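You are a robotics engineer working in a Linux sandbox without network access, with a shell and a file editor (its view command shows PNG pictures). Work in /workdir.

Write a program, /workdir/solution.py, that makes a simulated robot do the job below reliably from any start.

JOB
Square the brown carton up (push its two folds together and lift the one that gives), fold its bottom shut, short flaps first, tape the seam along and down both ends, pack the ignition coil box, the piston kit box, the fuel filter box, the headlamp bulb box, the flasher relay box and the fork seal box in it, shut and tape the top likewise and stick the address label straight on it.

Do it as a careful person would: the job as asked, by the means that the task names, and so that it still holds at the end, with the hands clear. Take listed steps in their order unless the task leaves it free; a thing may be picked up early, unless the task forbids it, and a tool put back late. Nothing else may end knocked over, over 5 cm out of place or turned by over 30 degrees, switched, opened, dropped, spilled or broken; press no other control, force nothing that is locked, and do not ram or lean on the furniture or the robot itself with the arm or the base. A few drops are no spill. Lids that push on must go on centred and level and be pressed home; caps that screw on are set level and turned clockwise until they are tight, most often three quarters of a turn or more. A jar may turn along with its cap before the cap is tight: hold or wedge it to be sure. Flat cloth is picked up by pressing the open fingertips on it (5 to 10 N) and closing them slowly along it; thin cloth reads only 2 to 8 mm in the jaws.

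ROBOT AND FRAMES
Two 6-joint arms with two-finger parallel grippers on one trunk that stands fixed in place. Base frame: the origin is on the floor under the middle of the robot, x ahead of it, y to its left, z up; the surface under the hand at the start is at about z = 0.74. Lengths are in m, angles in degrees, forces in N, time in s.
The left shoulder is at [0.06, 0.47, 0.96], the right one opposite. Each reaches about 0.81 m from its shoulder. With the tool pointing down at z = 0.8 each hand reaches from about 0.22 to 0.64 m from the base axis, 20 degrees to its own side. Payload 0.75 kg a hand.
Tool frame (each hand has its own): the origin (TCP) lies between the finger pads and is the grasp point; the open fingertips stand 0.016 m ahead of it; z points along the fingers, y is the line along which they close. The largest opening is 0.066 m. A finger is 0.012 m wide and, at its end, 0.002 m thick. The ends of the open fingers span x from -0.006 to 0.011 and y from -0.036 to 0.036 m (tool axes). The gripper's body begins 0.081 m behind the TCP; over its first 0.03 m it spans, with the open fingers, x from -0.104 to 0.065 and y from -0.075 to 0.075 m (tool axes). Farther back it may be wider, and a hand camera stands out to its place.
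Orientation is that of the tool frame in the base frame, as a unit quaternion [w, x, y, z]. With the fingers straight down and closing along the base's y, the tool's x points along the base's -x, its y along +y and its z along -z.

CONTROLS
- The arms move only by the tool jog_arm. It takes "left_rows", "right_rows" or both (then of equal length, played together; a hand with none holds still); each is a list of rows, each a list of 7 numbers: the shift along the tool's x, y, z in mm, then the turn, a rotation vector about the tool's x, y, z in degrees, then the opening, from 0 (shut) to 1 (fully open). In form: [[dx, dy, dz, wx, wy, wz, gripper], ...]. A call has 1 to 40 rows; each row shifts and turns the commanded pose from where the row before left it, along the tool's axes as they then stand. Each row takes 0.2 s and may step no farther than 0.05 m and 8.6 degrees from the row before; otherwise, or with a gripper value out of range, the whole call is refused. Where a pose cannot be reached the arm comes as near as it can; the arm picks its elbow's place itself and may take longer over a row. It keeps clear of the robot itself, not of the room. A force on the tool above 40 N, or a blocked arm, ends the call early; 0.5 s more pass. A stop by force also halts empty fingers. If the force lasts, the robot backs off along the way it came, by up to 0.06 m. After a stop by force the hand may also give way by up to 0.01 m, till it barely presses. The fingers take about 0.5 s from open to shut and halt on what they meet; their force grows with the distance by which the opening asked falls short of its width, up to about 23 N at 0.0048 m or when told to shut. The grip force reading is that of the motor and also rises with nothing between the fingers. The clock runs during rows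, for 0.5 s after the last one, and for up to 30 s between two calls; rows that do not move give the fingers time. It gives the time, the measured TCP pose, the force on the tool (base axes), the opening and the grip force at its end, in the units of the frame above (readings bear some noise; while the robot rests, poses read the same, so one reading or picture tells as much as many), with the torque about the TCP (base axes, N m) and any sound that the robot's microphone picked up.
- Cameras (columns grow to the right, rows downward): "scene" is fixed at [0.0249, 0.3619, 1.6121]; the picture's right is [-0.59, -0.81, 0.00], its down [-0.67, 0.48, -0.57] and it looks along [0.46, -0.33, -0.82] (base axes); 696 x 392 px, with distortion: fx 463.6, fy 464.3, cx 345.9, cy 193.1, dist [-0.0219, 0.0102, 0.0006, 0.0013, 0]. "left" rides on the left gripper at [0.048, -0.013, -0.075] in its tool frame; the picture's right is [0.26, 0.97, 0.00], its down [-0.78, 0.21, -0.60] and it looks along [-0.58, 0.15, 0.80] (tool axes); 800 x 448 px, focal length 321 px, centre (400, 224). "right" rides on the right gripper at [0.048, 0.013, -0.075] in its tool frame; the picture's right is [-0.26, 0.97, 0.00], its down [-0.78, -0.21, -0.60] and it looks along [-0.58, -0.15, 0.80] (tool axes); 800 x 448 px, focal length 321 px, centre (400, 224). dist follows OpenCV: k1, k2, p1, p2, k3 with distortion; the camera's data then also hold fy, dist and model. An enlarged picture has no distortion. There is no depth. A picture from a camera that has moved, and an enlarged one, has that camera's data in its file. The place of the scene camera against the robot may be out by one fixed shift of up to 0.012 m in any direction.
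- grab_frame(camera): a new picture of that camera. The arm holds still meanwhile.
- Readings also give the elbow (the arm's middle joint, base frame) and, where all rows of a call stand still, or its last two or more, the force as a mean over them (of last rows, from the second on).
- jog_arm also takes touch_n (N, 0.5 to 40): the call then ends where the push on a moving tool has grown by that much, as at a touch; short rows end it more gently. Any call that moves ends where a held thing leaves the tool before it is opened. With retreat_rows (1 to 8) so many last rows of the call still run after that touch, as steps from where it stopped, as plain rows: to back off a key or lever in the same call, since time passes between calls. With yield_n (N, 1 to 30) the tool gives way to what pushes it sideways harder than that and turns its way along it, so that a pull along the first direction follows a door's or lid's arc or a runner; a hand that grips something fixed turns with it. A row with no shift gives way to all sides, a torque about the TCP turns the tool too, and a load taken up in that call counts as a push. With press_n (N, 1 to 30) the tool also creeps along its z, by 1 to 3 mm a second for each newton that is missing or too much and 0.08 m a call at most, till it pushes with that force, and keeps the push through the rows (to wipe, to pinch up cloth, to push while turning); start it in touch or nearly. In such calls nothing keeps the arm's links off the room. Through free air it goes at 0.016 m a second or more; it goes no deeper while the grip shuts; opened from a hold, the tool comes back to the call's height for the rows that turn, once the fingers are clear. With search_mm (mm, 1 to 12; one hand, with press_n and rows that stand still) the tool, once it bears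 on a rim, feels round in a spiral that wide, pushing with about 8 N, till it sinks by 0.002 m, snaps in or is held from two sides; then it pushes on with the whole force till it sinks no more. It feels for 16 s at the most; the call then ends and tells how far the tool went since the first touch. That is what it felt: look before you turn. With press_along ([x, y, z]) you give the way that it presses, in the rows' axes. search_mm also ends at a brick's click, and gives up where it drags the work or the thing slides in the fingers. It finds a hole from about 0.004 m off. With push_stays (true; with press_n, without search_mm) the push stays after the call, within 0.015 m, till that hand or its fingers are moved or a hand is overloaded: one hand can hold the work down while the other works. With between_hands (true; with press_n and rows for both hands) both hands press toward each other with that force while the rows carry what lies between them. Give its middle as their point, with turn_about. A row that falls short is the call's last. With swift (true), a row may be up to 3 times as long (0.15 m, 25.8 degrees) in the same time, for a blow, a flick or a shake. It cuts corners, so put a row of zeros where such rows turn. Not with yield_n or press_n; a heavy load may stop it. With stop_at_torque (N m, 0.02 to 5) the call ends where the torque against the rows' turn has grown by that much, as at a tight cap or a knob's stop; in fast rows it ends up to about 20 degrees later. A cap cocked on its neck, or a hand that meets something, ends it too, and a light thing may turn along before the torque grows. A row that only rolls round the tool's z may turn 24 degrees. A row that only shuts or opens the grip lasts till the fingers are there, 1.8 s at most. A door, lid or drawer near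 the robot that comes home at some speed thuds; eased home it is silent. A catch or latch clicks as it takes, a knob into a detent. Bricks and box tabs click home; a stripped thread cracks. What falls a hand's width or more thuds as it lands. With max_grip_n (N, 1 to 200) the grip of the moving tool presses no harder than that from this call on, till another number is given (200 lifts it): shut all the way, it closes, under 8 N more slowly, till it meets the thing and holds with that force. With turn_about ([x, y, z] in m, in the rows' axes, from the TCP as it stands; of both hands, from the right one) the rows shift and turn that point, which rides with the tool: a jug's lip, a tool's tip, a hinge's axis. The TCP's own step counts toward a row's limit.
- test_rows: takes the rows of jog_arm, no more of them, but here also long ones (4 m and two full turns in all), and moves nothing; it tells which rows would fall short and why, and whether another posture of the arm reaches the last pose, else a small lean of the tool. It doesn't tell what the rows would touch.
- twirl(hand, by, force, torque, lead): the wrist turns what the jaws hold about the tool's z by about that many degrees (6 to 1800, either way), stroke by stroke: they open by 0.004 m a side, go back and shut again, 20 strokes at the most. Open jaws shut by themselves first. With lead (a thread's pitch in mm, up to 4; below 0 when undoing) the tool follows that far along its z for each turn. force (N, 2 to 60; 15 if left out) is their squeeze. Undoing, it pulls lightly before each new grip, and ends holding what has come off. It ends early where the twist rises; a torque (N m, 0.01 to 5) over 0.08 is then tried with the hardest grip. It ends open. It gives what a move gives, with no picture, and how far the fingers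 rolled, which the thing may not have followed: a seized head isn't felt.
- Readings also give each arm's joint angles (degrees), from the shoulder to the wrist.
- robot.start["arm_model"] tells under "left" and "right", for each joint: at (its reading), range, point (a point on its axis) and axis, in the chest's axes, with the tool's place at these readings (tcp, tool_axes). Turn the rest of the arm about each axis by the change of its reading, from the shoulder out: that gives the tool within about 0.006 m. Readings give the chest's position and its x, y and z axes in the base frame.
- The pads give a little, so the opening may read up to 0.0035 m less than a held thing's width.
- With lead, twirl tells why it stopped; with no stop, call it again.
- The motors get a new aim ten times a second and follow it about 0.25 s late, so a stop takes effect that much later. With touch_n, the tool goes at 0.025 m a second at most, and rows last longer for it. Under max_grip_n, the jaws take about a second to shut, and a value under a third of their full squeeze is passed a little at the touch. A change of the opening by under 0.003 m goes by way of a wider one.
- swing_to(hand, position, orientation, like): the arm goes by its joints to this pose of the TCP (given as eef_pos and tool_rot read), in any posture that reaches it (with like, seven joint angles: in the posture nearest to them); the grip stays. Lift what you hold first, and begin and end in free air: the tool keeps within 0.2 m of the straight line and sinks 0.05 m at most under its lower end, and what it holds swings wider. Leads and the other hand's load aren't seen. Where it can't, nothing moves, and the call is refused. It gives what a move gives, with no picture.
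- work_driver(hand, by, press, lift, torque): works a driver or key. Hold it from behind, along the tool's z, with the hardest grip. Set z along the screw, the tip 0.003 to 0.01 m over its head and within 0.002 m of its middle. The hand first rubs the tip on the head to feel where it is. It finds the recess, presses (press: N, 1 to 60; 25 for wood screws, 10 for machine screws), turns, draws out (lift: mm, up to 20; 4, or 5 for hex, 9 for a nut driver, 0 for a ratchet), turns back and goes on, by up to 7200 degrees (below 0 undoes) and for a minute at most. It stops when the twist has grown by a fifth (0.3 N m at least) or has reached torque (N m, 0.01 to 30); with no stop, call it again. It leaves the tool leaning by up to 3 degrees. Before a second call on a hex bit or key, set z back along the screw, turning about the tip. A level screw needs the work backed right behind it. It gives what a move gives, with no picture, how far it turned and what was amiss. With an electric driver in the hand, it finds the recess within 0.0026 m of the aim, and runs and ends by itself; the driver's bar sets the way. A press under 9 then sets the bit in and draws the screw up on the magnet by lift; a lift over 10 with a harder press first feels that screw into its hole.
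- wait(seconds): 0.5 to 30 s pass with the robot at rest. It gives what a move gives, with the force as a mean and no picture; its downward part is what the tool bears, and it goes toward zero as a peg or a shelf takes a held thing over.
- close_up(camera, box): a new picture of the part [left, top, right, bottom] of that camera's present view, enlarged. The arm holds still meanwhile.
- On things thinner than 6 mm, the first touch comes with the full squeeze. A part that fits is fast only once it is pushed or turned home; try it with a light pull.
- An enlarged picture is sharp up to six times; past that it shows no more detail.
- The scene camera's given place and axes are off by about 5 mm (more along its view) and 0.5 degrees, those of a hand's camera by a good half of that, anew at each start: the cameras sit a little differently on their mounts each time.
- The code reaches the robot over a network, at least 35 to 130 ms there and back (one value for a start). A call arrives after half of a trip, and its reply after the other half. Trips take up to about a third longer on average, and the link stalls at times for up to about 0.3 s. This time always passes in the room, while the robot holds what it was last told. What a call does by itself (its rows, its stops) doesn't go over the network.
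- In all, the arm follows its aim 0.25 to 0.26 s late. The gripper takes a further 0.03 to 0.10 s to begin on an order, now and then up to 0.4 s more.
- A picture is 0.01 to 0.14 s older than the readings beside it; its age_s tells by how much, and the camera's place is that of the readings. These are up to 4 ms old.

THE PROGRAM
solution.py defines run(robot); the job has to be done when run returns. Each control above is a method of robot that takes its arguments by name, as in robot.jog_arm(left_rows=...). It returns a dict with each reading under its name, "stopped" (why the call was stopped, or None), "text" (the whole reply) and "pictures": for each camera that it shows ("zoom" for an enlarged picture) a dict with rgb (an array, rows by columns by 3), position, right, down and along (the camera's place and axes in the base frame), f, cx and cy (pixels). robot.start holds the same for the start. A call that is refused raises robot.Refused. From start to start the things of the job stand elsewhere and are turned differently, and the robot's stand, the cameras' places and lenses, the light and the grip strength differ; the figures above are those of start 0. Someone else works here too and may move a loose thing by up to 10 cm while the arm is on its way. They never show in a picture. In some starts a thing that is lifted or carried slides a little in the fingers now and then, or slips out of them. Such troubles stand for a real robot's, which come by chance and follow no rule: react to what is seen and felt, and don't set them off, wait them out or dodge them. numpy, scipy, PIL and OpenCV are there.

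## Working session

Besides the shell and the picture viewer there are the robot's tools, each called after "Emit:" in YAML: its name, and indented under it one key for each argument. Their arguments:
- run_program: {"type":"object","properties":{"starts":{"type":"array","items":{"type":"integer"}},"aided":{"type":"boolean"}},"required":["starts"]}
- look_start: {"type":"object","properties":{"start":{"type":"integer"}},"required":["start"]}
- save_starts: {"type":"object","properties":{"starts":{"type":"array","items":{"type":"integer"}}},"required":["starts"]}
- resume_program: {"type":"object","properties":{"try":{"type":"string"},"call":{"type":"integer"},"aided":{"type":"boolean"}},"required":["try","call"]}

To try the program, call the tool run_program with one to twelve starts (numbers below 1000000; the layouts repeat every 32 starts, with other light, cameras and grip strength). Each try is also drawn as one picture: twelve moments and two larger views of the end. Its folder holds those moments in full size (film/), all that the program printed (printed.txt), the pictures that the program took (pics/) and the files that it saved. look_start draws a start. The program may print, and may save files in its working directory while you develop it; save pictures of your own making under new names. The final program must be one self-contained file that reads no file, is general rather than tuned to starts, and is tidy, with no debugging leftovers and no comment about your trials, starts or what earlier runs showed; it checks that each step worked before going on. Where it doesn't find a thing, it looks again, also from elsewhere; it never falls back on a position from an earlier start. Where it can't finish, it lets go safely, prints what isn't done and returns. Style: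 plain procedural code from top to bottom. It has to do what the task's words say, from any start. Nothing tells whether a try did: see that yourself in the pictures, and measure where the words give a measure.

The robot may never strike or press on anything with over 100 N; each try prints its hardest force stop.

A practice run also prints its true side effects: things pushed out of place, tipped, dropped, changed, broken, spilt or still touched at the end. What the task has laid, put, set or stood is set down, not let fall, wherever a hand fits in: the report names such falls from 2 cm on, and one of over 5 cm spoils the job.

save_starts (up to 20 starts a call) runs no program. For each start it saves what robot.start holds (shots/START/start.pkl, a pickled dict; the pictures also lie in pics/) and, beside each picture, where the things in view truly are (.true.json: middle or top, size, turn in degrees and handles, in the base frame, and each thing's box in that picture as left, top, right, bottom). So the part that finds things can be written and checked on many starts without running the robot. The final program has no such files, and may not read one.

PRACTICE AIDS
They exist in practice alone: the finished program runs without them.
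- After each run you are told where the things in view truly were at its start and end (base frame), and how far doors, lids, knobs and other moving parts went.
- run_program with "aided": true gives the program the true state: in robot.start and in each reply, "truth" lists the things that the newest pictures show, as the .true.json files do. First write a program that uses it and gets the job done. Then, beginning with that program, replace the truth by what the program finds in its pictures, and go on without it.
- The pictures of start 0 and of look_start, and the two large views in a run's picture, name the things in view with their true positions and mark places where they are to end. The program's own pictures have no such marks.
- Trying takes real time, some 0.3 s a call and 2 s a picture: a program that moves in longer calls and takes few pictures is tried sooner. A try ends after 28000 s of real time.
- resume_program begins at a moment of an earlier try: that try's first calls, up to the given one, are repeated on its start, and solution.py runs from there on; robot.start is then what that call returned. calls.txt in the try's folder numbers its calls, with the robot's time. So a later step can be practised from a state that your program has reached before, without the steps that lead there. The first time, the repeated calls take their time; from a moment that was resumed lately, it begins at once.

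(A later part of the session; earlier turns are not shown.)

```bash
cd /workdir && wc -l src/*.py && cat src/tape.py
```

```text
   25 src/base0.py
  129 src/calib.py
   76 src/carton.py
  153 src/dev.py
  140 src/find.py
   11 src/geom.py
   54 src/job.py
   89 src/kin.py
   71 src/label.py
  291 src/move.py
  167 src/open.py
   87 src/pack.py
  155 src/see.py
   41 src/see0.py
  106 src/shut.py
  204 src/tape.py
    6 src/wrap.py
 1805 total

WALL_PRESS, TAPE_LEG = 5.7, 0.038
IN_JAWS, DROOP, SLANT = np.array([0.044, 0, 0.009]), 46, 45.5
TAPE = np.vstack([band(line, 0.048) for line in (ring([0.131, 0.025], 0.054), ring(ROLLER[:2], ROLLER_RADIUS), [(0.17, 0.025), ROLLER[:2]])])

def gun_in_jaws(slant, along, across, pry):
    """The roller's place and the gun's axes in the tool frame: the gun hangs slanted between the jaws, tipped sideways by pry."""
    forward = np.array([sind(slant), 0, cosd(slant)])
    level = np.column_stack([forward, -EY, np.cross(forward, -EY)])
    G = level @ turned(EZ, pry)
    return level @ [along, 0, across] + G @ (ROLLER - EX * 0.033), G

def carry_gun(pry):
    roller, G = S['gun'] = gun_in_jaws(*S['hanging'], pry)
    S['pry'], S['contact']['right'], S['weight']['right'] = pry, roller, (4.5, roller + G @ [-0.11, 0.045, 0])
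    S['load']['right'] = np.array([(*(roller + G @ [a, b, 0]), r) for a, b, r in
                                   ((0, 0.005, 0.03), (-0.105, 0.062, 0.06), (-0.05, 0.02, 0.03), (-0.24, 0.04, 0.02), (-0.28, 0.04, 0.02))])

def see_gun_in_jaws():
    """The left hand, which holds the flaps down, sees between its fingers how the gun hangs."""
    S['tag'] = 'jaws' #dev
    view, (p, R) = prepare(take_picture('left')), pose('right')
    if MOCK(): return #dev

    def shape(x):
        roller, G = gun_in_jaws(*x, S['pry'])
        return ((TAPE - ROLLER) @ G.T + roller) @ R.T + p

    x, agrees = max((fit([view], 'tape', shape, S['hanging'] + [by, 0, 0], [1, 0.003, 0.003], np.array([12, 0.007, 0.004])) for by in (0, -9, 9)), key=lambda found: found[1])
    gun_in_hand(); note('jaws', round(agrees, 2), x, S['inhand']) #dev
    if agrees > 0.58:
        S['hanging'] = x
        carry_gun(S['pry'])

def about_the_nose(lying, droop, in_jaws, lift=0.0):
    """The right hand, pointing down, as it raises the handle of the gun whose nose stays on the table."""
    foot, G = lying
    return foot + G @ ([-0.007, 0, GUN_MIDDLE] + NOSE + turned(EY, droop) @ (in_jaws - NOSE)) + EZ * lift, tool(-EZ, G[:, 0])

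def take_gun():
    """Held lightly, the gun sags till its handle rests against the palm; then the jaws hold it fast."""
    for attempt in range(4):
        lying = see_gun()
        S.setdefault('gun home', (lying, S['where']['tape gun']))
        at = lambda droop, lift=0.0: about_the_nose(lying, droop, IN_JAWS, lift)
        swing(right=[(*at(0, 0.1), 1), at(0), at(DROOP, 0.06)])
        move(right=at(0, 0.05), speed=0.1)
        if not has_moved('tape gun', 'right', *lying, 0.003 * attempt) and move(right=(*at(0), 0.65), speed=0.025, touch_n=15):
            rep('at handle') #dev
            grip(right=0, rows=7, max_grip_n=9)
            rep('light grip') #dev
            if abs(S['reply']['right_grip_width'] - THINGS['tape gun'][2]) < 0.004:
                S['held']['right'], S['hanging'] = 'tape gun', np.array([SLANT, 0.0, 0.0])
                move(right=[at(droop) for droop in np.linspace(0, DROOP, 7)], speed=0.08)
                gun_in_hand(); rep('drooped ' + S['inhand']) #dev
                grip(right=0, rows=4, max_grip_n=200)
                move(right=at(DROOP, 0.06), speed=0.08)
                carry_gun(0)
                return
            grip(right=0.65, rows=4, max_grip_n=200)
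        move(right=at(0, 0.1), speed=0.1)
    raise Trouble('the tape gun cannot be picked up')

def put_gun_back():
    (roller, held), (lying, place) = gun_in_jaws(*S['hanging'], 0), S['gun home']
    slant = np.degrees(np.arctan2(held[2, 0], held[0, 0]))
    at = lambda droop, lift=0.0: about_the_nose(lying, droop, ROLLER - held.T @ roller, lift)
    swing(right=[at(slant, 0.06), at(0)], speed=0.7)
    move(right=at(slant, 0.004), speed=0.08)
    carry_nothing('right')
    move(right=[at(droop) for droop in np.linspace(slant, 8, 6)], speed=0.06)
    move(right=at(0, -0.004), speed=0.02, touch_n=6)
    grip(right=0.65, rows=4)
    move(right=at(0, 0.1), speed=0.1)
    S['where']['tape gun'] = place
    rep('gun back', pic=True); show('gun') #dev

def with_gun(work):
    for _ in range(3):
        try:
            if not S['held']['right']:
                take_gun()
            return work()
        except Slipped:
            S['where']['tape gun'] = np.append(pose('right')[0][:2], 0)
            note('SLIPPED gun', pose('right')[0]); snap(); show('gun') #dev
            come_away('right', 1.0)
            grip(right=1, max_grip_n=200)
    raise Trouble('the tape gun keeps slipping out of the fingers')

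def gun_at(u, z, tilt, n=0.0):
    rim, U, N = carton_frame()
    f, w = -EZ * cosd(tilt) - U * sind(tilt), -U * cosd(tilt) + EZ * sind(tilt)
    R = np.column_stack([f, w, np.cross(f, w)]) @ S['gun'][1].T
    return rim + U * u + N * n + EZ * (z + BOARD) - R @ S['gun'][0], R

def roller_place():
    (rim, B), (p, R) = S['carton'], pose('right')
    return (p + R @ S['gun'][0] - rim - EZ * BOARD) @ B

def roll(*stages, along=0.0, down=0.0, speed=0.03):
    move(right=[gun_at(*stage) for stage in stages], speed=speed, push={'right': carton_frame()[1] * along - EZ * down})
    rim, B = S['carton']; snap(at=rim + B @ [stages[-1][0] * 0.5, 0, 0.06], half=0.17); r, G = gun_in_hand(False); q, R = pose('right'); c = truth().get('brown carton'); I = lambda v: (np.array(v) * 1e3).round().astype(int) #dev
    note(' ', I(stages[-1][:2]), stages[-1][2], I(stages[-1][3:]), 'true', I((q + R @ r - rim - EZ * BOARD) @ B), 'rigid', I(roller_place()), 'felt', (felt('right') @ B).round(1), S['inhand'], c and (c['centre'][:2], c['yaw'])) #dev

def press_on_wall(u, z, tilt, n):
    """The gun tips between the jaws as the wall pushes back: it has tipped so far that the roller lies at u."""
    roll((u, z, tilt, n), along=-np.sign(u) * WALL_PRESS, speed=0.007)
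    roller, G = S['gun']
    rate = pose('right')[1] @ G @ [0.033, 0.2, 0] @ carton_frame()[1]
    carry_gun(np.clip(S['pry'] + np.degrees((u - roller_place()[0]) / rate), -11, 11))

def tape_far_end():
    end, r = HL + BOARD, ROLLER_RADIUS
    x = end + r
    for n in (0, 0, 0.01, -0.01):
        roll((-x - 0.018, 0.04, -10, 0.005), speed=0.06)
        see_gun_in_jaws()
        roll((-x - 0.018, 0.01, -20, n), (-x - 0.016, -0.03, -25, n), speed=0.08)
        roll((-x - 0.006, -0.029, -25, n))
        heard('rip')
        press_on_wall(-x, -0.028, -25, n)
        roll((-x, -TAPE_LEG, -22, n), along=WALL_PRESS, speed=0.015)
        roll((-x, 0.0, -22, n), along=WALL_PRESS)
        roll((-x, 0.0, -22, n), speed=0.003)
        carry_gun(1)
        if MOCK(): S['sounds'] = 'rip' #dev
        if heard('rip'):
            roll((-x - 0.005, r + 0.008, -18, n), (-end + 0.012, r + 0.008, 0, 0))
            return
    raise Trouble('the tape does not take on the end wall')

def tape_along(start, stop, tilts):
    r = ROLLER_RADIUS
    for attempt, n in enumerate((0, 0, 0.012, -0.012, 0.024, -0.024)):
        if attempt:
            back = max(start - 0.025, 0.008 - HL)
            roll((stop, r + 0.007, tilts[1]))
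            if stop < 0:
                see_gun_in_jaws()
            roll((back, r + 0.007, tilts[0], n))
            roll((back, r, tilts[0], n), down=8, speed=0.006)
        heard('rip')
        roll((stop, r, tilts[1], n), along=1, down=7)
        if MOCK(): S['sounds'] = 'rip' #dev
        if heard('rip'):
            return
    raise Trouble('the tape does not take on the seam')

def tape_seam():
    end, r = HL + BOARD, ROLLER_RADIUS
    swing(right=[gun_at(-0.1, 0.04, 0), gun_at(-end - 0.035, -0.04, -25), gun_at(0, 0, 0), gun_at(end, 0, 55)], speed=0.7)
    tape_far_end()
    roll((-end + 0.012, r + 0.004, 0))
    roll((-end + 0.012, r, 0), down=7, speed=0.004)
    carry_gun(-1)
    tape_along(-end + 0.012, -0.055, (0, 0))
    tape_along(-0.055, -0.005, (0, 3))
    across, aside = holding(70, 50, 0.6, -0.02), holding(10, 32, 0, -0.05)
    move(left=[shifted(across, EZ * 0.02), shifted(aside, EZ * 0.02), shifted(aside, EZ * 0.004)], speed=0.1)
    move(left=aside, speed=0.04, push={'left': -EZ * 15})
    tape_along(-0.005, 0.05, (3, 12))
    tape_along(0.05, end - 0.009, (12, 25))
    tape_near_end()

def tape_near_end():
    end, r = HL + BOARD, ROLLER_RADIUS
    x = end + r
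    roll((end - 0.009, r + 0.007, 25), speed=0.008)
    roll((x + 0.004, r + 0.005, 50), speed=0.06)
    for n in (0, 0.012, -0.012, 0.024, -0.024):
        roll((x + 0.005, -0.018, 58, n))
        heard('rip')
        press_on_wall(x, -0.02, 58, n)
        roll((x, -0.02, 53, n), along=-WALL_PRESS, speed=0.015)
        roll((x, -TAPE_LEG, 53, n), along=-WALL_PRESS)
        if MOCK(): S['sounds'] = 'rip' #dev
        if heard('rip'):
            break
        roll((x + 0.01, -TAPE_LEG, 55, n), speed=0.008)
    else:
        raise Trouble('the tape does not take on the end wall')
    for tilt in (46, 40, 34, 28):
        roll((x, -TAPE_LEG, tilt, n), along=-WALL_PRESS * 0.8)
        cut = heard('snap')
        if cut:
            break
    roll((x + 0.015, -TAPE_LEG, tilt, n))
    move(right=[gun_at(x + 0.02, -0.02, min(tilt, 35)), gun_at(x + 0.015, 0.04, 25, 0.05), gun_at(0.08, 0.05, 15, 0.13)], speed=0.08)
    if MOCK(): return #dev
    if not (cut or heard('snap')):
        raise Trouble('the tape is not cut')

def tape_shut():
    with_gun(tape_seam)
    try:
        with_gun(put_gun_back)
    except Trouble as trouble:
        if S['held']['right']:
            raise
        print('The tape gun is not back in its place: %s.' % trouble)
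    move(left=shifted(aimed('left'), EZ * 0.05), speed=0.1)
    if min(see_carton()[1::2]) < 80:
        raise Trouble('the tape does not hold the flaps shut')
```

```bash
cd /workdir && cat src/job.py src/move.py src/carton.py
```

```text
def look_round():
    for hand in HANDS:
        resync(hand)
    take_stock(calibrate())

def open_carton():
    lying = square_up()
    for _ in range(3):
        try:
            stand_up(*lying)
            return see_carton()
        except Trouble as trouble:
            note('STAND UP', trouble) #dev
            come_away('right', 1.0)
            lying = see_tube(*lying[:2])
    raise Trouble('the carton does not stand up')

def shut_top():
    slide_carton(TAPING_PLACE)
    fold_shut()

def let_go(hand):
    """Sets down what the hand holds, and takes it out of the way."""
    if S['held'][hand] == 'tape gun':
        put_gun_back()
    elif S['held'][hand]:
        p, R = aimed(hand)
        move(**{hand: (np.append(p[:2], S['table'] + 0.02), R)}, speed=0.025, touch_n=12)
    come_away(hand, 1.0)
    park(hand)

def run(robot):
    robot = Counting(robot) #dev
    begin(robot)
    steps = [('find the things', look_round), ('square the carton up', open_carton), ('fold its bottom shut', fold_shut), ('tape its bottom', tape_shut),
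             ('turn it over', turn_over), *[('pack the ' + name, pack, name) for name in BOXES],
             ('shut its top', shut_top), ('tape its top', tape_shut), ('stick the label on straight', stick_label)]
    steps[0] = ('find the things', start_up) #dev
    while steps:
        try:
            steps[0][1](*steps[0][2:])
        except (Trouble, robot.Refused) as trouble:
            print('Stopped: %s.' % trouble)
            note('TROUBLE', trouble, where_raised(trouble)) #dev
            break
        checkpoint(steps[0][0].replace(' ', '_')) #dev
        steps.pop(0)
    for hand in HANDS[::-1]:
        try:
            let_go(hand)
        except (Trouble, robot.Refused) as trouble:
            print('The %s hand is not clear: %s.' % (hand, trouble))
    print('Not done: %s.' % ', '.join(step[0] for step in steps) if steps else 'The carton is packed, taped and labelled.')

MAX_OPENING = 0.066
TABLE = 0.74
STIFFNESS = np.array([64.0, 400, 340, 38, 60, 15])
FULL_REACH, FINGERTIP = 0.6, np.array([0.0025, 0, 0.016])
CLUTTER_TOP, SIDE_WALL, BACK_CARD, CARD_TOP = 0.81, -0.55, 0.64, 1.05
TRUNK, BASE_FRONT, BASE_TOP = 0.04, 0.21, 0.83

class Trouble(Exception):
    pass

class Slipped(Trouble):
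    pass

def begin(robot):
    S['robot'], S['sounds'], S['solids'], S['size'] = robot, '', [], dict(THINGS)
    S['offset'], S['table'] = {h: np.zeros(6) for h in HANDS}, TABLE
    S['grip'] = {h: 1.0 for h in HANDS}
    S.update({name: {} for name in ('aim', 'cmd', 'lag', 'q', 'push', 'mount', 'clear', 'gain', 'contact', 'weight', 'load', 'held')})
    take_reply(robot.start)
    for h in HANDS:
        aim_here(h)
        carry_nothing(h)
        (p, R), picture = pose(h), robot.start['pictures'][h]
        S['mount'][h] = R.T @ (picture['position'] - p), R.T @ tool(picture['along'], picture['right'])

def carry_nothing(hand):
    S['contact'][hand], S['weight'][hand], S['load'][hand], S['held'][hand] = FINGERTIP, (0.0, np.zeros(3)), np.zeros((0, 4)), None

def take_reply(reply):
    S['reply'] = reply
    S['sounds'] += ' '.join(re.findall(r'heard:(.*)', reply['text']))
    for h in HANDS:
        listed = read_joints(h, reply)
        solved = ik(h, np.array(reply[h + '_eef_pos']), quat_mat(reply[h + '_tool_rot']), listed)
        S['q'][h] = listed if solved is None or np.abs(solved - listed).max() > 0.004 else solved
    return reply

def sag_and_friction(hand, q):
    p, R, points, axes = chain(hand, q)
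    lever = lambda x: np.einsum('ij,ij->i', np.cross(x - points, -EZ), axes)
    g = 0.5 * (lever(points[2]) * [0, 1, 0, 0, 0, 0] + lever(points[3]) + lever(p))
    sag = g * [0, -1.8, -1.0, -4.5, -3.2, 0] - [0, 0, 0.15, 0, 0, 0]
    weight, middle = S['weight'][hand]
    return np.radians(sag) - weight * lever(p + R @ middle) / STIFFNESS, np.radians([0.15, 0.22 + abs(g[1]), 0.48, 0.27, 0.28, 0.2])

def aim_here(hand):
    S['aim'][hand] = S['q'][hand].copy()
    S['cmd'][hand] = S['q'][hand].copy()
    S['lag'][hand], S['push'][hand] = np.zeros(6), np.zeros(3)

def compliance(hand, q):
    p, R, points, axes = chain(hand, q + S['offset'][hand])
    return np.cross(axes, p + R @ S['contact'][hand] - points) / STIFFNESS[:, None]

def command(hand):
    q = S['aim'][hand]
    return np.clip(q + S['lag'][hand] + compliance(hand, q) @ S['push'][hand] + sag_and_friction(hand, q)[0], JOINT_LOW, JOINT_HIGH)

def resync(hand):
    q = command(hand)
    p, R = fk(hand, q)
    angles = np.insert(np.degrees(q * JOINT_SIGN[hand]) + [0, 0, 90, 0, 0, 0], 2, 0.0)
    try:
        take_reply(S['robot'].swing_to(hand=hand, position=p.tolist(), orientation=Rot.from_matrix(R).as_quat()[[3, 0, 1, 2]].tolist(), like=angles.tolist()))
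    except S['robot'].Refused:
        q = S['q'][hand].copy(); note('resync refused', hand)
    S['cmd'][hand] = q

def pose(hand):
    return fk(hand, S['q'][hand] + S['offset'][hand])

def aimed(hand):
    return fk(hand, S['aim'][hand] + S['offset'][hand])

def between(a, b, t):
    return a[0] + (b[0] - a[0]) * t, a[1] @ rotvec(logrot(a[1].T @ b[1]) * t)

def joint_path(hand, poses):
    q = S['aim'][hand] + S['offset'][hand]
    path = []
    for p, R in poses:
        q = ik(hand, p, R, q)
        if margin(q) < -0.5:
            raise Trouble('%s hand cannot reach %s %s %s' % (hand, np.round(p, 3), np.round(R.T, 2).tolist(), q if q is None else np.degrees(q).round()))
        path.append(q - S['offset'][hand])
    return path

def rows_between(hand, a, b, parts=1):
    a, b = fk(hand, a), fk(hand, b)
    poses = [between(a, b, i / parts) for i in range(parts + 1)]
    return [[float(v) for v in (*R0.T @ (p1 - p0) * 1000, *np.degrees(logrot(R0.T @ R1)), S['grip'][hand])] for (p0, R0), (p1, R1) in zip(poses, poses[1:])]

def send(rows, **options):
    """Plays the rows; gives None, or the number of the row in which the robot stopped."""
    total = len(next(iter(rows.values())))
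    size = int(np.ceil(total / np.ceil(total / 40)))
    for first in range(0, total, size):
        reply = take_reply(S['robot'].jog_arm(**{h + '_rows': r[first:first + size] for h, r in rows.items()}, **options))
        why = reply['stopped'] or ''.join(re.findall(r'.*out of reach.*', reply['text']))
        if why:
            note('stopped', why[:150]) #dev
            S['stop'] = why
            for h in rows:
                aim_here(h)
            for h in HANDS:
                resync(h)
            row = re.search(r'row (\d+)', why)
            return first + (int(row.group(1)) - 1 if row else 0)

def play(paths, grips=None, push=None, again=True, **options):
    commands, rows, step_of_row = {}, {h: [] for h in paths}, []
    grips = grips or {h: [S['grip'][h]] * len(path) for h, path in paths.items()}
    for h, path in paths.items():
        commands[h] = [S['cmd'][h]]
        first, last = S['push'][h], (push or {}).get(h, np.zeros(3))
        for k, q in enumerate(path):
            friction = sag_and_friction(h, q)[1]
            S['push'][h] = first + (last - first) * min(1, (k + 1) / min(len(path), 6))
            S['lag'][h] = np.clip(S['lag'][h] + (q - S['aim'][h]) * 3, -friction, friction)
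            S['aim'][h] = q
            commands[h].append(command(h))
        S['cmd'][h] = commands[h][-1]
    for k in range(len(next(iter(paths.values())))):
        steps = [(fk(h, c[k]), fk(h, c[k + 1])) for h, c in commands.items()]
        parts = 1 + int(max(max(np.linalg.norm(b[0] - a[0]) / 0.048, np.degrees(np.linalg.norm(logrot(a[1].T @ b[1]))) / 8.4) for a, b in steps))
        step_of_row += [k] * parts
        for h in paths:
            S['grip'][h] = grips[h][k]
            rows[h] += rows_between(h, commands[h][k], commands[h][k + 1], parts)
    row = send(rows, **options)
    for h, name in S['held'].items():
        if name and S['reply'][h + '_grip_width'] < S['size'][name][2] - 0.008:
            raise Slipped('the %s has slipped out of the fingers' % name)
    if row is None or 'as was asked' in S['stop']:
        return row is None
    if 'left the' in S['stop']:
        raise Slipped('a thing has slipped out of the fingers')
    if not again:
        raise Trouble(S['stop'])
    k = step_of_row[min(row, len(step_of_row) - 1)]
    lead_in = {h: list(np.linspace(S['aim'][h], path[k], 6)[1:]) for h, path in paths.items()}
    rest = {h: lead_in[h] + [q for a, b in zip(path[k:], path[k + 1:]) for q in ((a + b) / 2, b)] for h, path in paths.items()}
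    return play(rest, {h: [g[k]] * 5 + list(np.repeat(g[k + 1:], 2)) for h, g in grips.items()}, push, again=False, **options)

def move(left=None, right=None, speed=0.2, **options):
    goals = {h: g if isinstance(g, list) else [g] for h, g in zip(HANDS, (left, right)) if g is not None}
    poses, grips = {h: [] for h in goals}, {h: [] for h in goals}
    last = {h: aimed(h) for h in goals}
    grip = dict(S['grip'])
    for k in range(max(len(g) for g in goals.values())):
        step = {h: g[min(k, len(g) - 1)] for h, g in goals.items()}
        n = max(max(np.linalg.norm(w[0] - last[h][0]) / (0.2 * speed),
                    np.degrees(np.linalg.norm(logrot(last[h][1].T @ w[1]))) / min(7.5, 60 * speed)) for h, w in step.items())
        n = max(1, int(np.ceil(n - 1e-6)))
        for h, w in step.items():
            grip[h] = w[2] if len(w) > 2 else grip[h]
            poses[h] += [between(last[h], (np.array(w[0], float), w[1]), (i + 1) / n) for i in range(n)]
            grips[h] += [grip[h]] * n
            last[h] = (np.array(w[0], float), w[1])
    return play({h: joint_path(h, poses[h]) for h in goals}, grips, **options)

def postures(hand, goal):
    q = ik(hand, *goal[:2], np.zeros(6))
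    return [] if q is None else [(q + np.pi) % (2 * np.pi) - np.pi for q in (q, q * [1, 1, 1, 1, -1, 1] + [0, 0, 0, np.pi, 0, np.pi])]

def room(hand, q, waypoints):
    least = margin(q)
    for a, b in zip(waypoints, waypoints[1:]):
        for t in np.linspace(0.1, 1, 10):
            if least > -1:
                q = ik(hand, *between(a, b, t), q)
                least = min(least, margin(q))
    return least

def arm_spheres(hand):
    return spheres(hand, S['aim'][hand] + S['offset'][hand], S['grip'][hand] * MAX_OPENING)

def gaps(hand, q, other, opening):
    centres, radii = spheres(hand, q, opening * MAX_OPENING)
    found = [(centres[:, 2] - radii).min() - CLUTTER_TOP, (centres[:, 1] - radii).min() - SIDE_WALL, (centres[:, 0] - radii).min() - TRUNK,
             np.maximum(centres[:, 0] - radii - BASE_FRONT, centres[:, 2] - radii - BASE_TOP).min(),
             np.maximum(BACK_CARD - centres[:, 0] - radii, centres[:, 2] - radii - CARD_TOP).min(),
             (np.linalg.norm(centres[:, None] - other[0], axis=2) - radii[:, None] - other[1]).min() - 0.02,
             2 * (FULL_REACH - np.linalg.norm(chain(hand, q)[2][3] - SHOULDER[hand]))]
    for middle, axes, half in S['solids']:
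        beyond = np.abs((centres - middle) @ axes) - half
        found.append((np.linalg.norm(np.maximum(beyond, 0), axis=1) + np.minimum(beyond.max(axis=1), 0) - radii).min())
    return np.array(found)

def joint_steps(corners, step):
    way = np.append(0, np.cumsum(np.abs(np.diff(corners, axis=0)).max(axis=1) + 1e-9))
    at = np.linspace(0, way[-1], 2 + int(way[-1] / step))[1:]
    return list(np.column_stack([np.interp(at, way, joint) for joint in np.transpose(corners)]))

def route(hand, start, goal):
    """Joint-space corners of a way that keeps clear of the known things: two random trees, then shortcuts."""
    other, opening = arm_spheres(HANDS[hand == 'left']), S['grip'][hand]
    ends = [(q, gaps(hand, q, other, opening) - 0.003) for q in (start, goal)]
    reach = np.array([0.5, 0.5, 0.4, 0.15, 0.2, 0.08])

    def free(a, b):
        steps = joint_steps([a, b], 0.06)
        for q in steps[::-4] + steps:
            need = np.minimum.reduce([np.minimum(0.02, gap + 0.12 * np.linalg.norm((q - end) * reach)) for end, gap in ends])
            if (gaps(hand, q, other, opening) < need).any():
                return False
        return True

    def grow(tree, target, most):
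        way = min(tree, key=lambda way: np.linalg.norm((way[-1] - target) * reach))
        q = way[-1] + (target - way[-1]) * min(1, most / (np.linalg.norm((way[-1] - target) * reach) + 1e-9))
        if free(way[-1], q):
            tree.append(way + [q])
            return tree[-1]

    dice, trees, corners = np.random.default_rng(0), ([[start]], [[goal]]), [start, goal] if free(start, goal) else None
    for k in range(3000):
        if corners:
            break
        sample = start + (goal - start) * dice.random() + dice.normal([0, -0.3, 0, 0, 0, 0], [0.25, 0.4, 0.4, 0.5, 0.5, 0.6]) * min(2, 0.7 + k / 500)
        out = grow(trees[k % 2], np.clip(sample, JOINT_LOW + 0.05, JOINT_HIGH - 0.05), 0.08)
        back = out and grow(trees[1 - k % 2], out[-1], 9)
        corners = back and (out + back[-2::-1])[::1 - 2 * (k % 2)]
    if not corners:
        raise Trouble('no free way for the %s hand' % hand)
    for _ in range(25 * (len(corners) > 2)):
        if len(corners) > 2:
            i, j = sorted(dice.choice(len(corners) - 1, 2, replace=False))
            a, b = (corners[k] + (corners[k + 1] - corners[k]) * dice.random() for k in (i, j))
            corners = corners[:i + 1] + [a, b] + corners[j + 1:] if free(a, b) else corners
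    return corners

def swing(left=None, right=None, speed=1.0):
    for hand, goal in zip(HANDS, (left, right)):
        if goal is None:
            continue
        waypoints = goal if isinstance(goal, list) else [goal]
        start = S['aim'][hand] + S['offset'][hand]
        options = [q for q in postures(hand, waypoints[0]) if margin(q) > -0.5]
        if not options:
            raise Trouble('%s hand cannot reach %s' % (hand, np.round(waypoints[0][0], 3)))
        end = max(options, key=lambda q: min(room(hand, q, waypoints), 10) * 5 - np.degrees(np.abs(q - start).max()) * 0.1)
        opening = waypoints[0][2] if len(waypoints[0]) > 2 else S['grip'][hand]
        S['grip'][hand] = min(S['grip'][hand], opening)
        t0 = time.process_time() #dev
        path = [q - S['offset'][hand] for q in joint_steps(route(hand, start, end), 0.09 * speed)]
        if time.process_time() - t0 > 1.5 or len(path) > 45: note('SLOW route', hand, len(path), round(time.process_time() - t0, 1)) #dev
        if not play({hand: path}, {hand: [S['grip'][hand]] * (len(path) - 1) + [opening]}):
            return False
    return True

def grip(left=None, right=None, rows=3, **options):
    goals = {h: g for h, g in zip(HANDS, (left, right)) if g is not None}
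    return play({h: [S['aim'][h]] * rows for h in goals}, {h: [g] * rows for h, g in goals.items()}, **options)

def come_away(hand, height):
    """The hand, empty, goes up to the height as straight as it can."""
    carry_nothing(hand)
    grip(**{hand: max(S['grip'][hand], 0.6)})
    p, R = aimed(hand)
    way = [(np.append(p[:2], z), R) for z in np.arange(p[2], height, 0.02)]
    within = list(itertools.takewhile(lambda goal: margin(ik(hand, *goal, S['aim'][hand] + S['offset'][hand])) > 0, way))
    if within:
        move(**{hand: within}, speed=0.1)

def settle(*hands, tolerance=0.0015, tries=3):
    for _ in range(tries):
        off = [h for h in hands if tolerance < np.linalg.norm(pose(h)[0] - aimed(h)[0]) < 0.02]
        if not off:
            return
        rows = {}
        for h in off:
            sag, friction = sag_and_friction(h, S['aim'][h])
            error = S['aim'][h] - S['q'][h]
            held = S['cmd'][h] - S['q'][h] - sag
            push = np.where(held * error > 0, np.maximum(np.abs(held), 0.7 * friction), 0.85 * friction) * np.sign(error)
            cmd = np.where(np.abs(error) > 0.001, S['aim'][h] + sag + push, S['cmd'][h])
            rows[h] = rows_between(h, S['cmd'][h], cmd)
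            S['cmd'][h], S['lag'][h] = cmd, np.clip(cmd - S['aim'][h] - sag, -friction, friction)
        if send(rows) is not None:
            return

def felt(hand):
    q = S['q'][hand]
    return np.linalg.lstsq(compliance(hand, q), S['cmd'][hand] - q - S['lag'][hand] - sag_and_friction(hand, q)[0], rcond=None)[0]

def heard(sound):
    """Whether the sound came since the last time of asking."""
    sounds, S['sounds'] = S['sounds'], ''
    return sound in sounds

HL, HW, HH, FLAP, BOARD = 0.11, 0.075, 0.0505, 0.075, 0.0035
BOXES = {'piston kit box': (-0.068, -0.038, 0.007), 'fuel filter box': (-0.068, 0.033, 0.007), 'flasher relay box': (0.068, -0.038, 0.007),
         'headlamp bulb box': (0.068, 0.031, 0.007), 'ignition coil box': (0.0, 0.019, 0.0035), 'fork seal box': (0.0, 0.021, 0.0435)}
TRAY_FLOOR, GUN_MIDDLE, TAPING_PLACE = 0.004, 0.029, np.array([0.39, -0.05, 147])
THINGS = {'piston kit box': ('black', 0.058, 0.055, 0.046), 'fuel filter box': ('green', 0.07, 0.036, 0.04), 'flasher relay box': ('yellow', 0.05, 0.04, 0.042),
          'headlamp bulb box': ('blue', 0.068, 0.038, 0.042), 'ignition coil box': ('red', 0.095, 0.05, 0.044), 'fork seal box': ('purple', 0.08, 0.044, 0.028),
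          'flat carton': ('card', 0.373, 0.251, 0.007), 'tray': ('tray', 0.3, 0.23, 0.012), 'tape gun': ('red', 0.128, 0.021, 0.041), 'label': ('white', 0.114, 0.076, 0.075)}
ROLLER, NOSE, ROLLER_RADIUS = np.array([0.235, -0.033, 0]), np.array([0.245, 0, -0.029]), 0.012

def sind(a):
    return np.sin(np.radians(a))

def cosd(a):
    return np.cos(np.radians(a))

def turned(axis, degrees):
    return rotvec(np.asarray(axis, float) * np.radians(degrees))

def tip(p, R, opening=0):
    return p - R @ FINGERTIP, R, opening

def shifted(goal, by):
    return (goal[0] + by, *goal[1:])

def carton_frame():
    rim, B = S['carton']
    return rim, B[:, 0], B[:, 1]

def keep_clear_of_carton(near=0, right=0, far=0, left=0):
    """Notes the carton, with its upper flaps folded in so far, as being in the way."""
    rim, U, N = carton_frame()
    S['flaps'] = near, right, far, left
    S['solids'] = [(rim - EZ * 0.09, S['carton'][1], np.array([HL + BOARD, HW + BOARD, 0.09]))]
    for out, reach, half, angle in ((U, HL, HW, near), (-U, HL, HW, far), (-N, HW, HL, left), (N, HW, HL, right)):
        along, side = EZ * cosd(angle) - out * sind(angle), np.cross(out, EZ)
        S['solids'].append((rim + out * reach + along * FLAP / 2, np.column_stack([side, along, np.cross(side, along)]), np.array([half, FLAP / 2, 0.002])))
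    S['panels'] = dict(zip(('body', 'near', 'far', 'left', 'right'), S['solids'])); mock_free() #dev

def brace(hand, out=0.0, z=-0.019, carton=None):
    """Open fingertips against an end wall: the left hand's on the near one, the right hand's on the far one."""
    rim, B = carton or S['carton']
    if hand == 'left':
        return tip(rim + B @ [HL + 0.007 + out, 0, z], B @ tool([-sind(38), 0, -cosd(38)], EX), 1)
    return tip(rim + B @ [-HL - 0.007 - out, 0, z], B @ turned(EX, -18) @ tool([sind(33), 0, -cosd(33)], -EX), 1)

def on_long_wall(hand, carton, roll, pitch, out=0.0, lift=0.0):
    """Open fingertips against a long wall; carton is the point between the hands and the carton's axes."""
    side = 1 if hand == 'right' else -1
    K = carton[1] @ turned(EY, roll + 16 * (side > 0))
    return tip(carton[0] + EZ * lift + K[:, 1] * side * (HW + BOARD + 0.006 * abs(sind(pitch)) + out), K @ tool([0, -side * cosd(pitch), -sind(pitch)], EZ), 1)

def carry_between_hands(parts, squeeze):
    stages = [stage for part, _ in parts for stage in part]
    for hand in HANDS:
        swing(**{hand: [on_long_wall(hand, *stages[0], 0.025, 0.05)] + [on_long_wall(hand, *stage) for stage in stages]})
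    mock_free('near', 'far', 'left', 'right', 'body') #dev
    move(**{h: [on_long_wall(h, *stages[0], 0.012, 0.008), on_long_wall(h, *stages[0], 0.003)] for h in HANDS}, speed=0.06)
    for part, speed in parts:
        force = part[-1][0][1][:, 1] * squeeze
        move(**{h: [on_long_wall(h, *stage) for stage in part] for h in HANDS}, speed=speed, push={'left': force, 'right': -force})
        rep('carry', pic=True) #dev
    move(**{h: [on_long_wall(h, *stages[-1], *away) for away in [(0, 0)] * 7 + [(0.008, 0.005), (0.02, 0.06)]] for h in HANDS}, speed=0.06)

def slide_carton(place):
    for _ in range(4):
        see_carton()
        rim, B = S['carton']
        goal = (np.append(place[:2], rim[2]), turned(EZ, place[2]))
        if np.linalg.norm(rim - goal[0]) < 0.012 and np.linalg.norm(logrot(goal[1].T @ B)) < np.radians(4):
            return
        stages = [(between(shifted(S['carton'], -EZ * 0.033), shifted(goal, -EZ * 0.033), t), 180, -40) for t in (0, 0.5, 1)]
        carry_between_hands([(stages[:1], 0.02), (stages[1:], 0.05)], 9)
        S['carton'] = goal
        keep_clear_of_carton()
    raise Trouble('the carton does not slide to its place')
```

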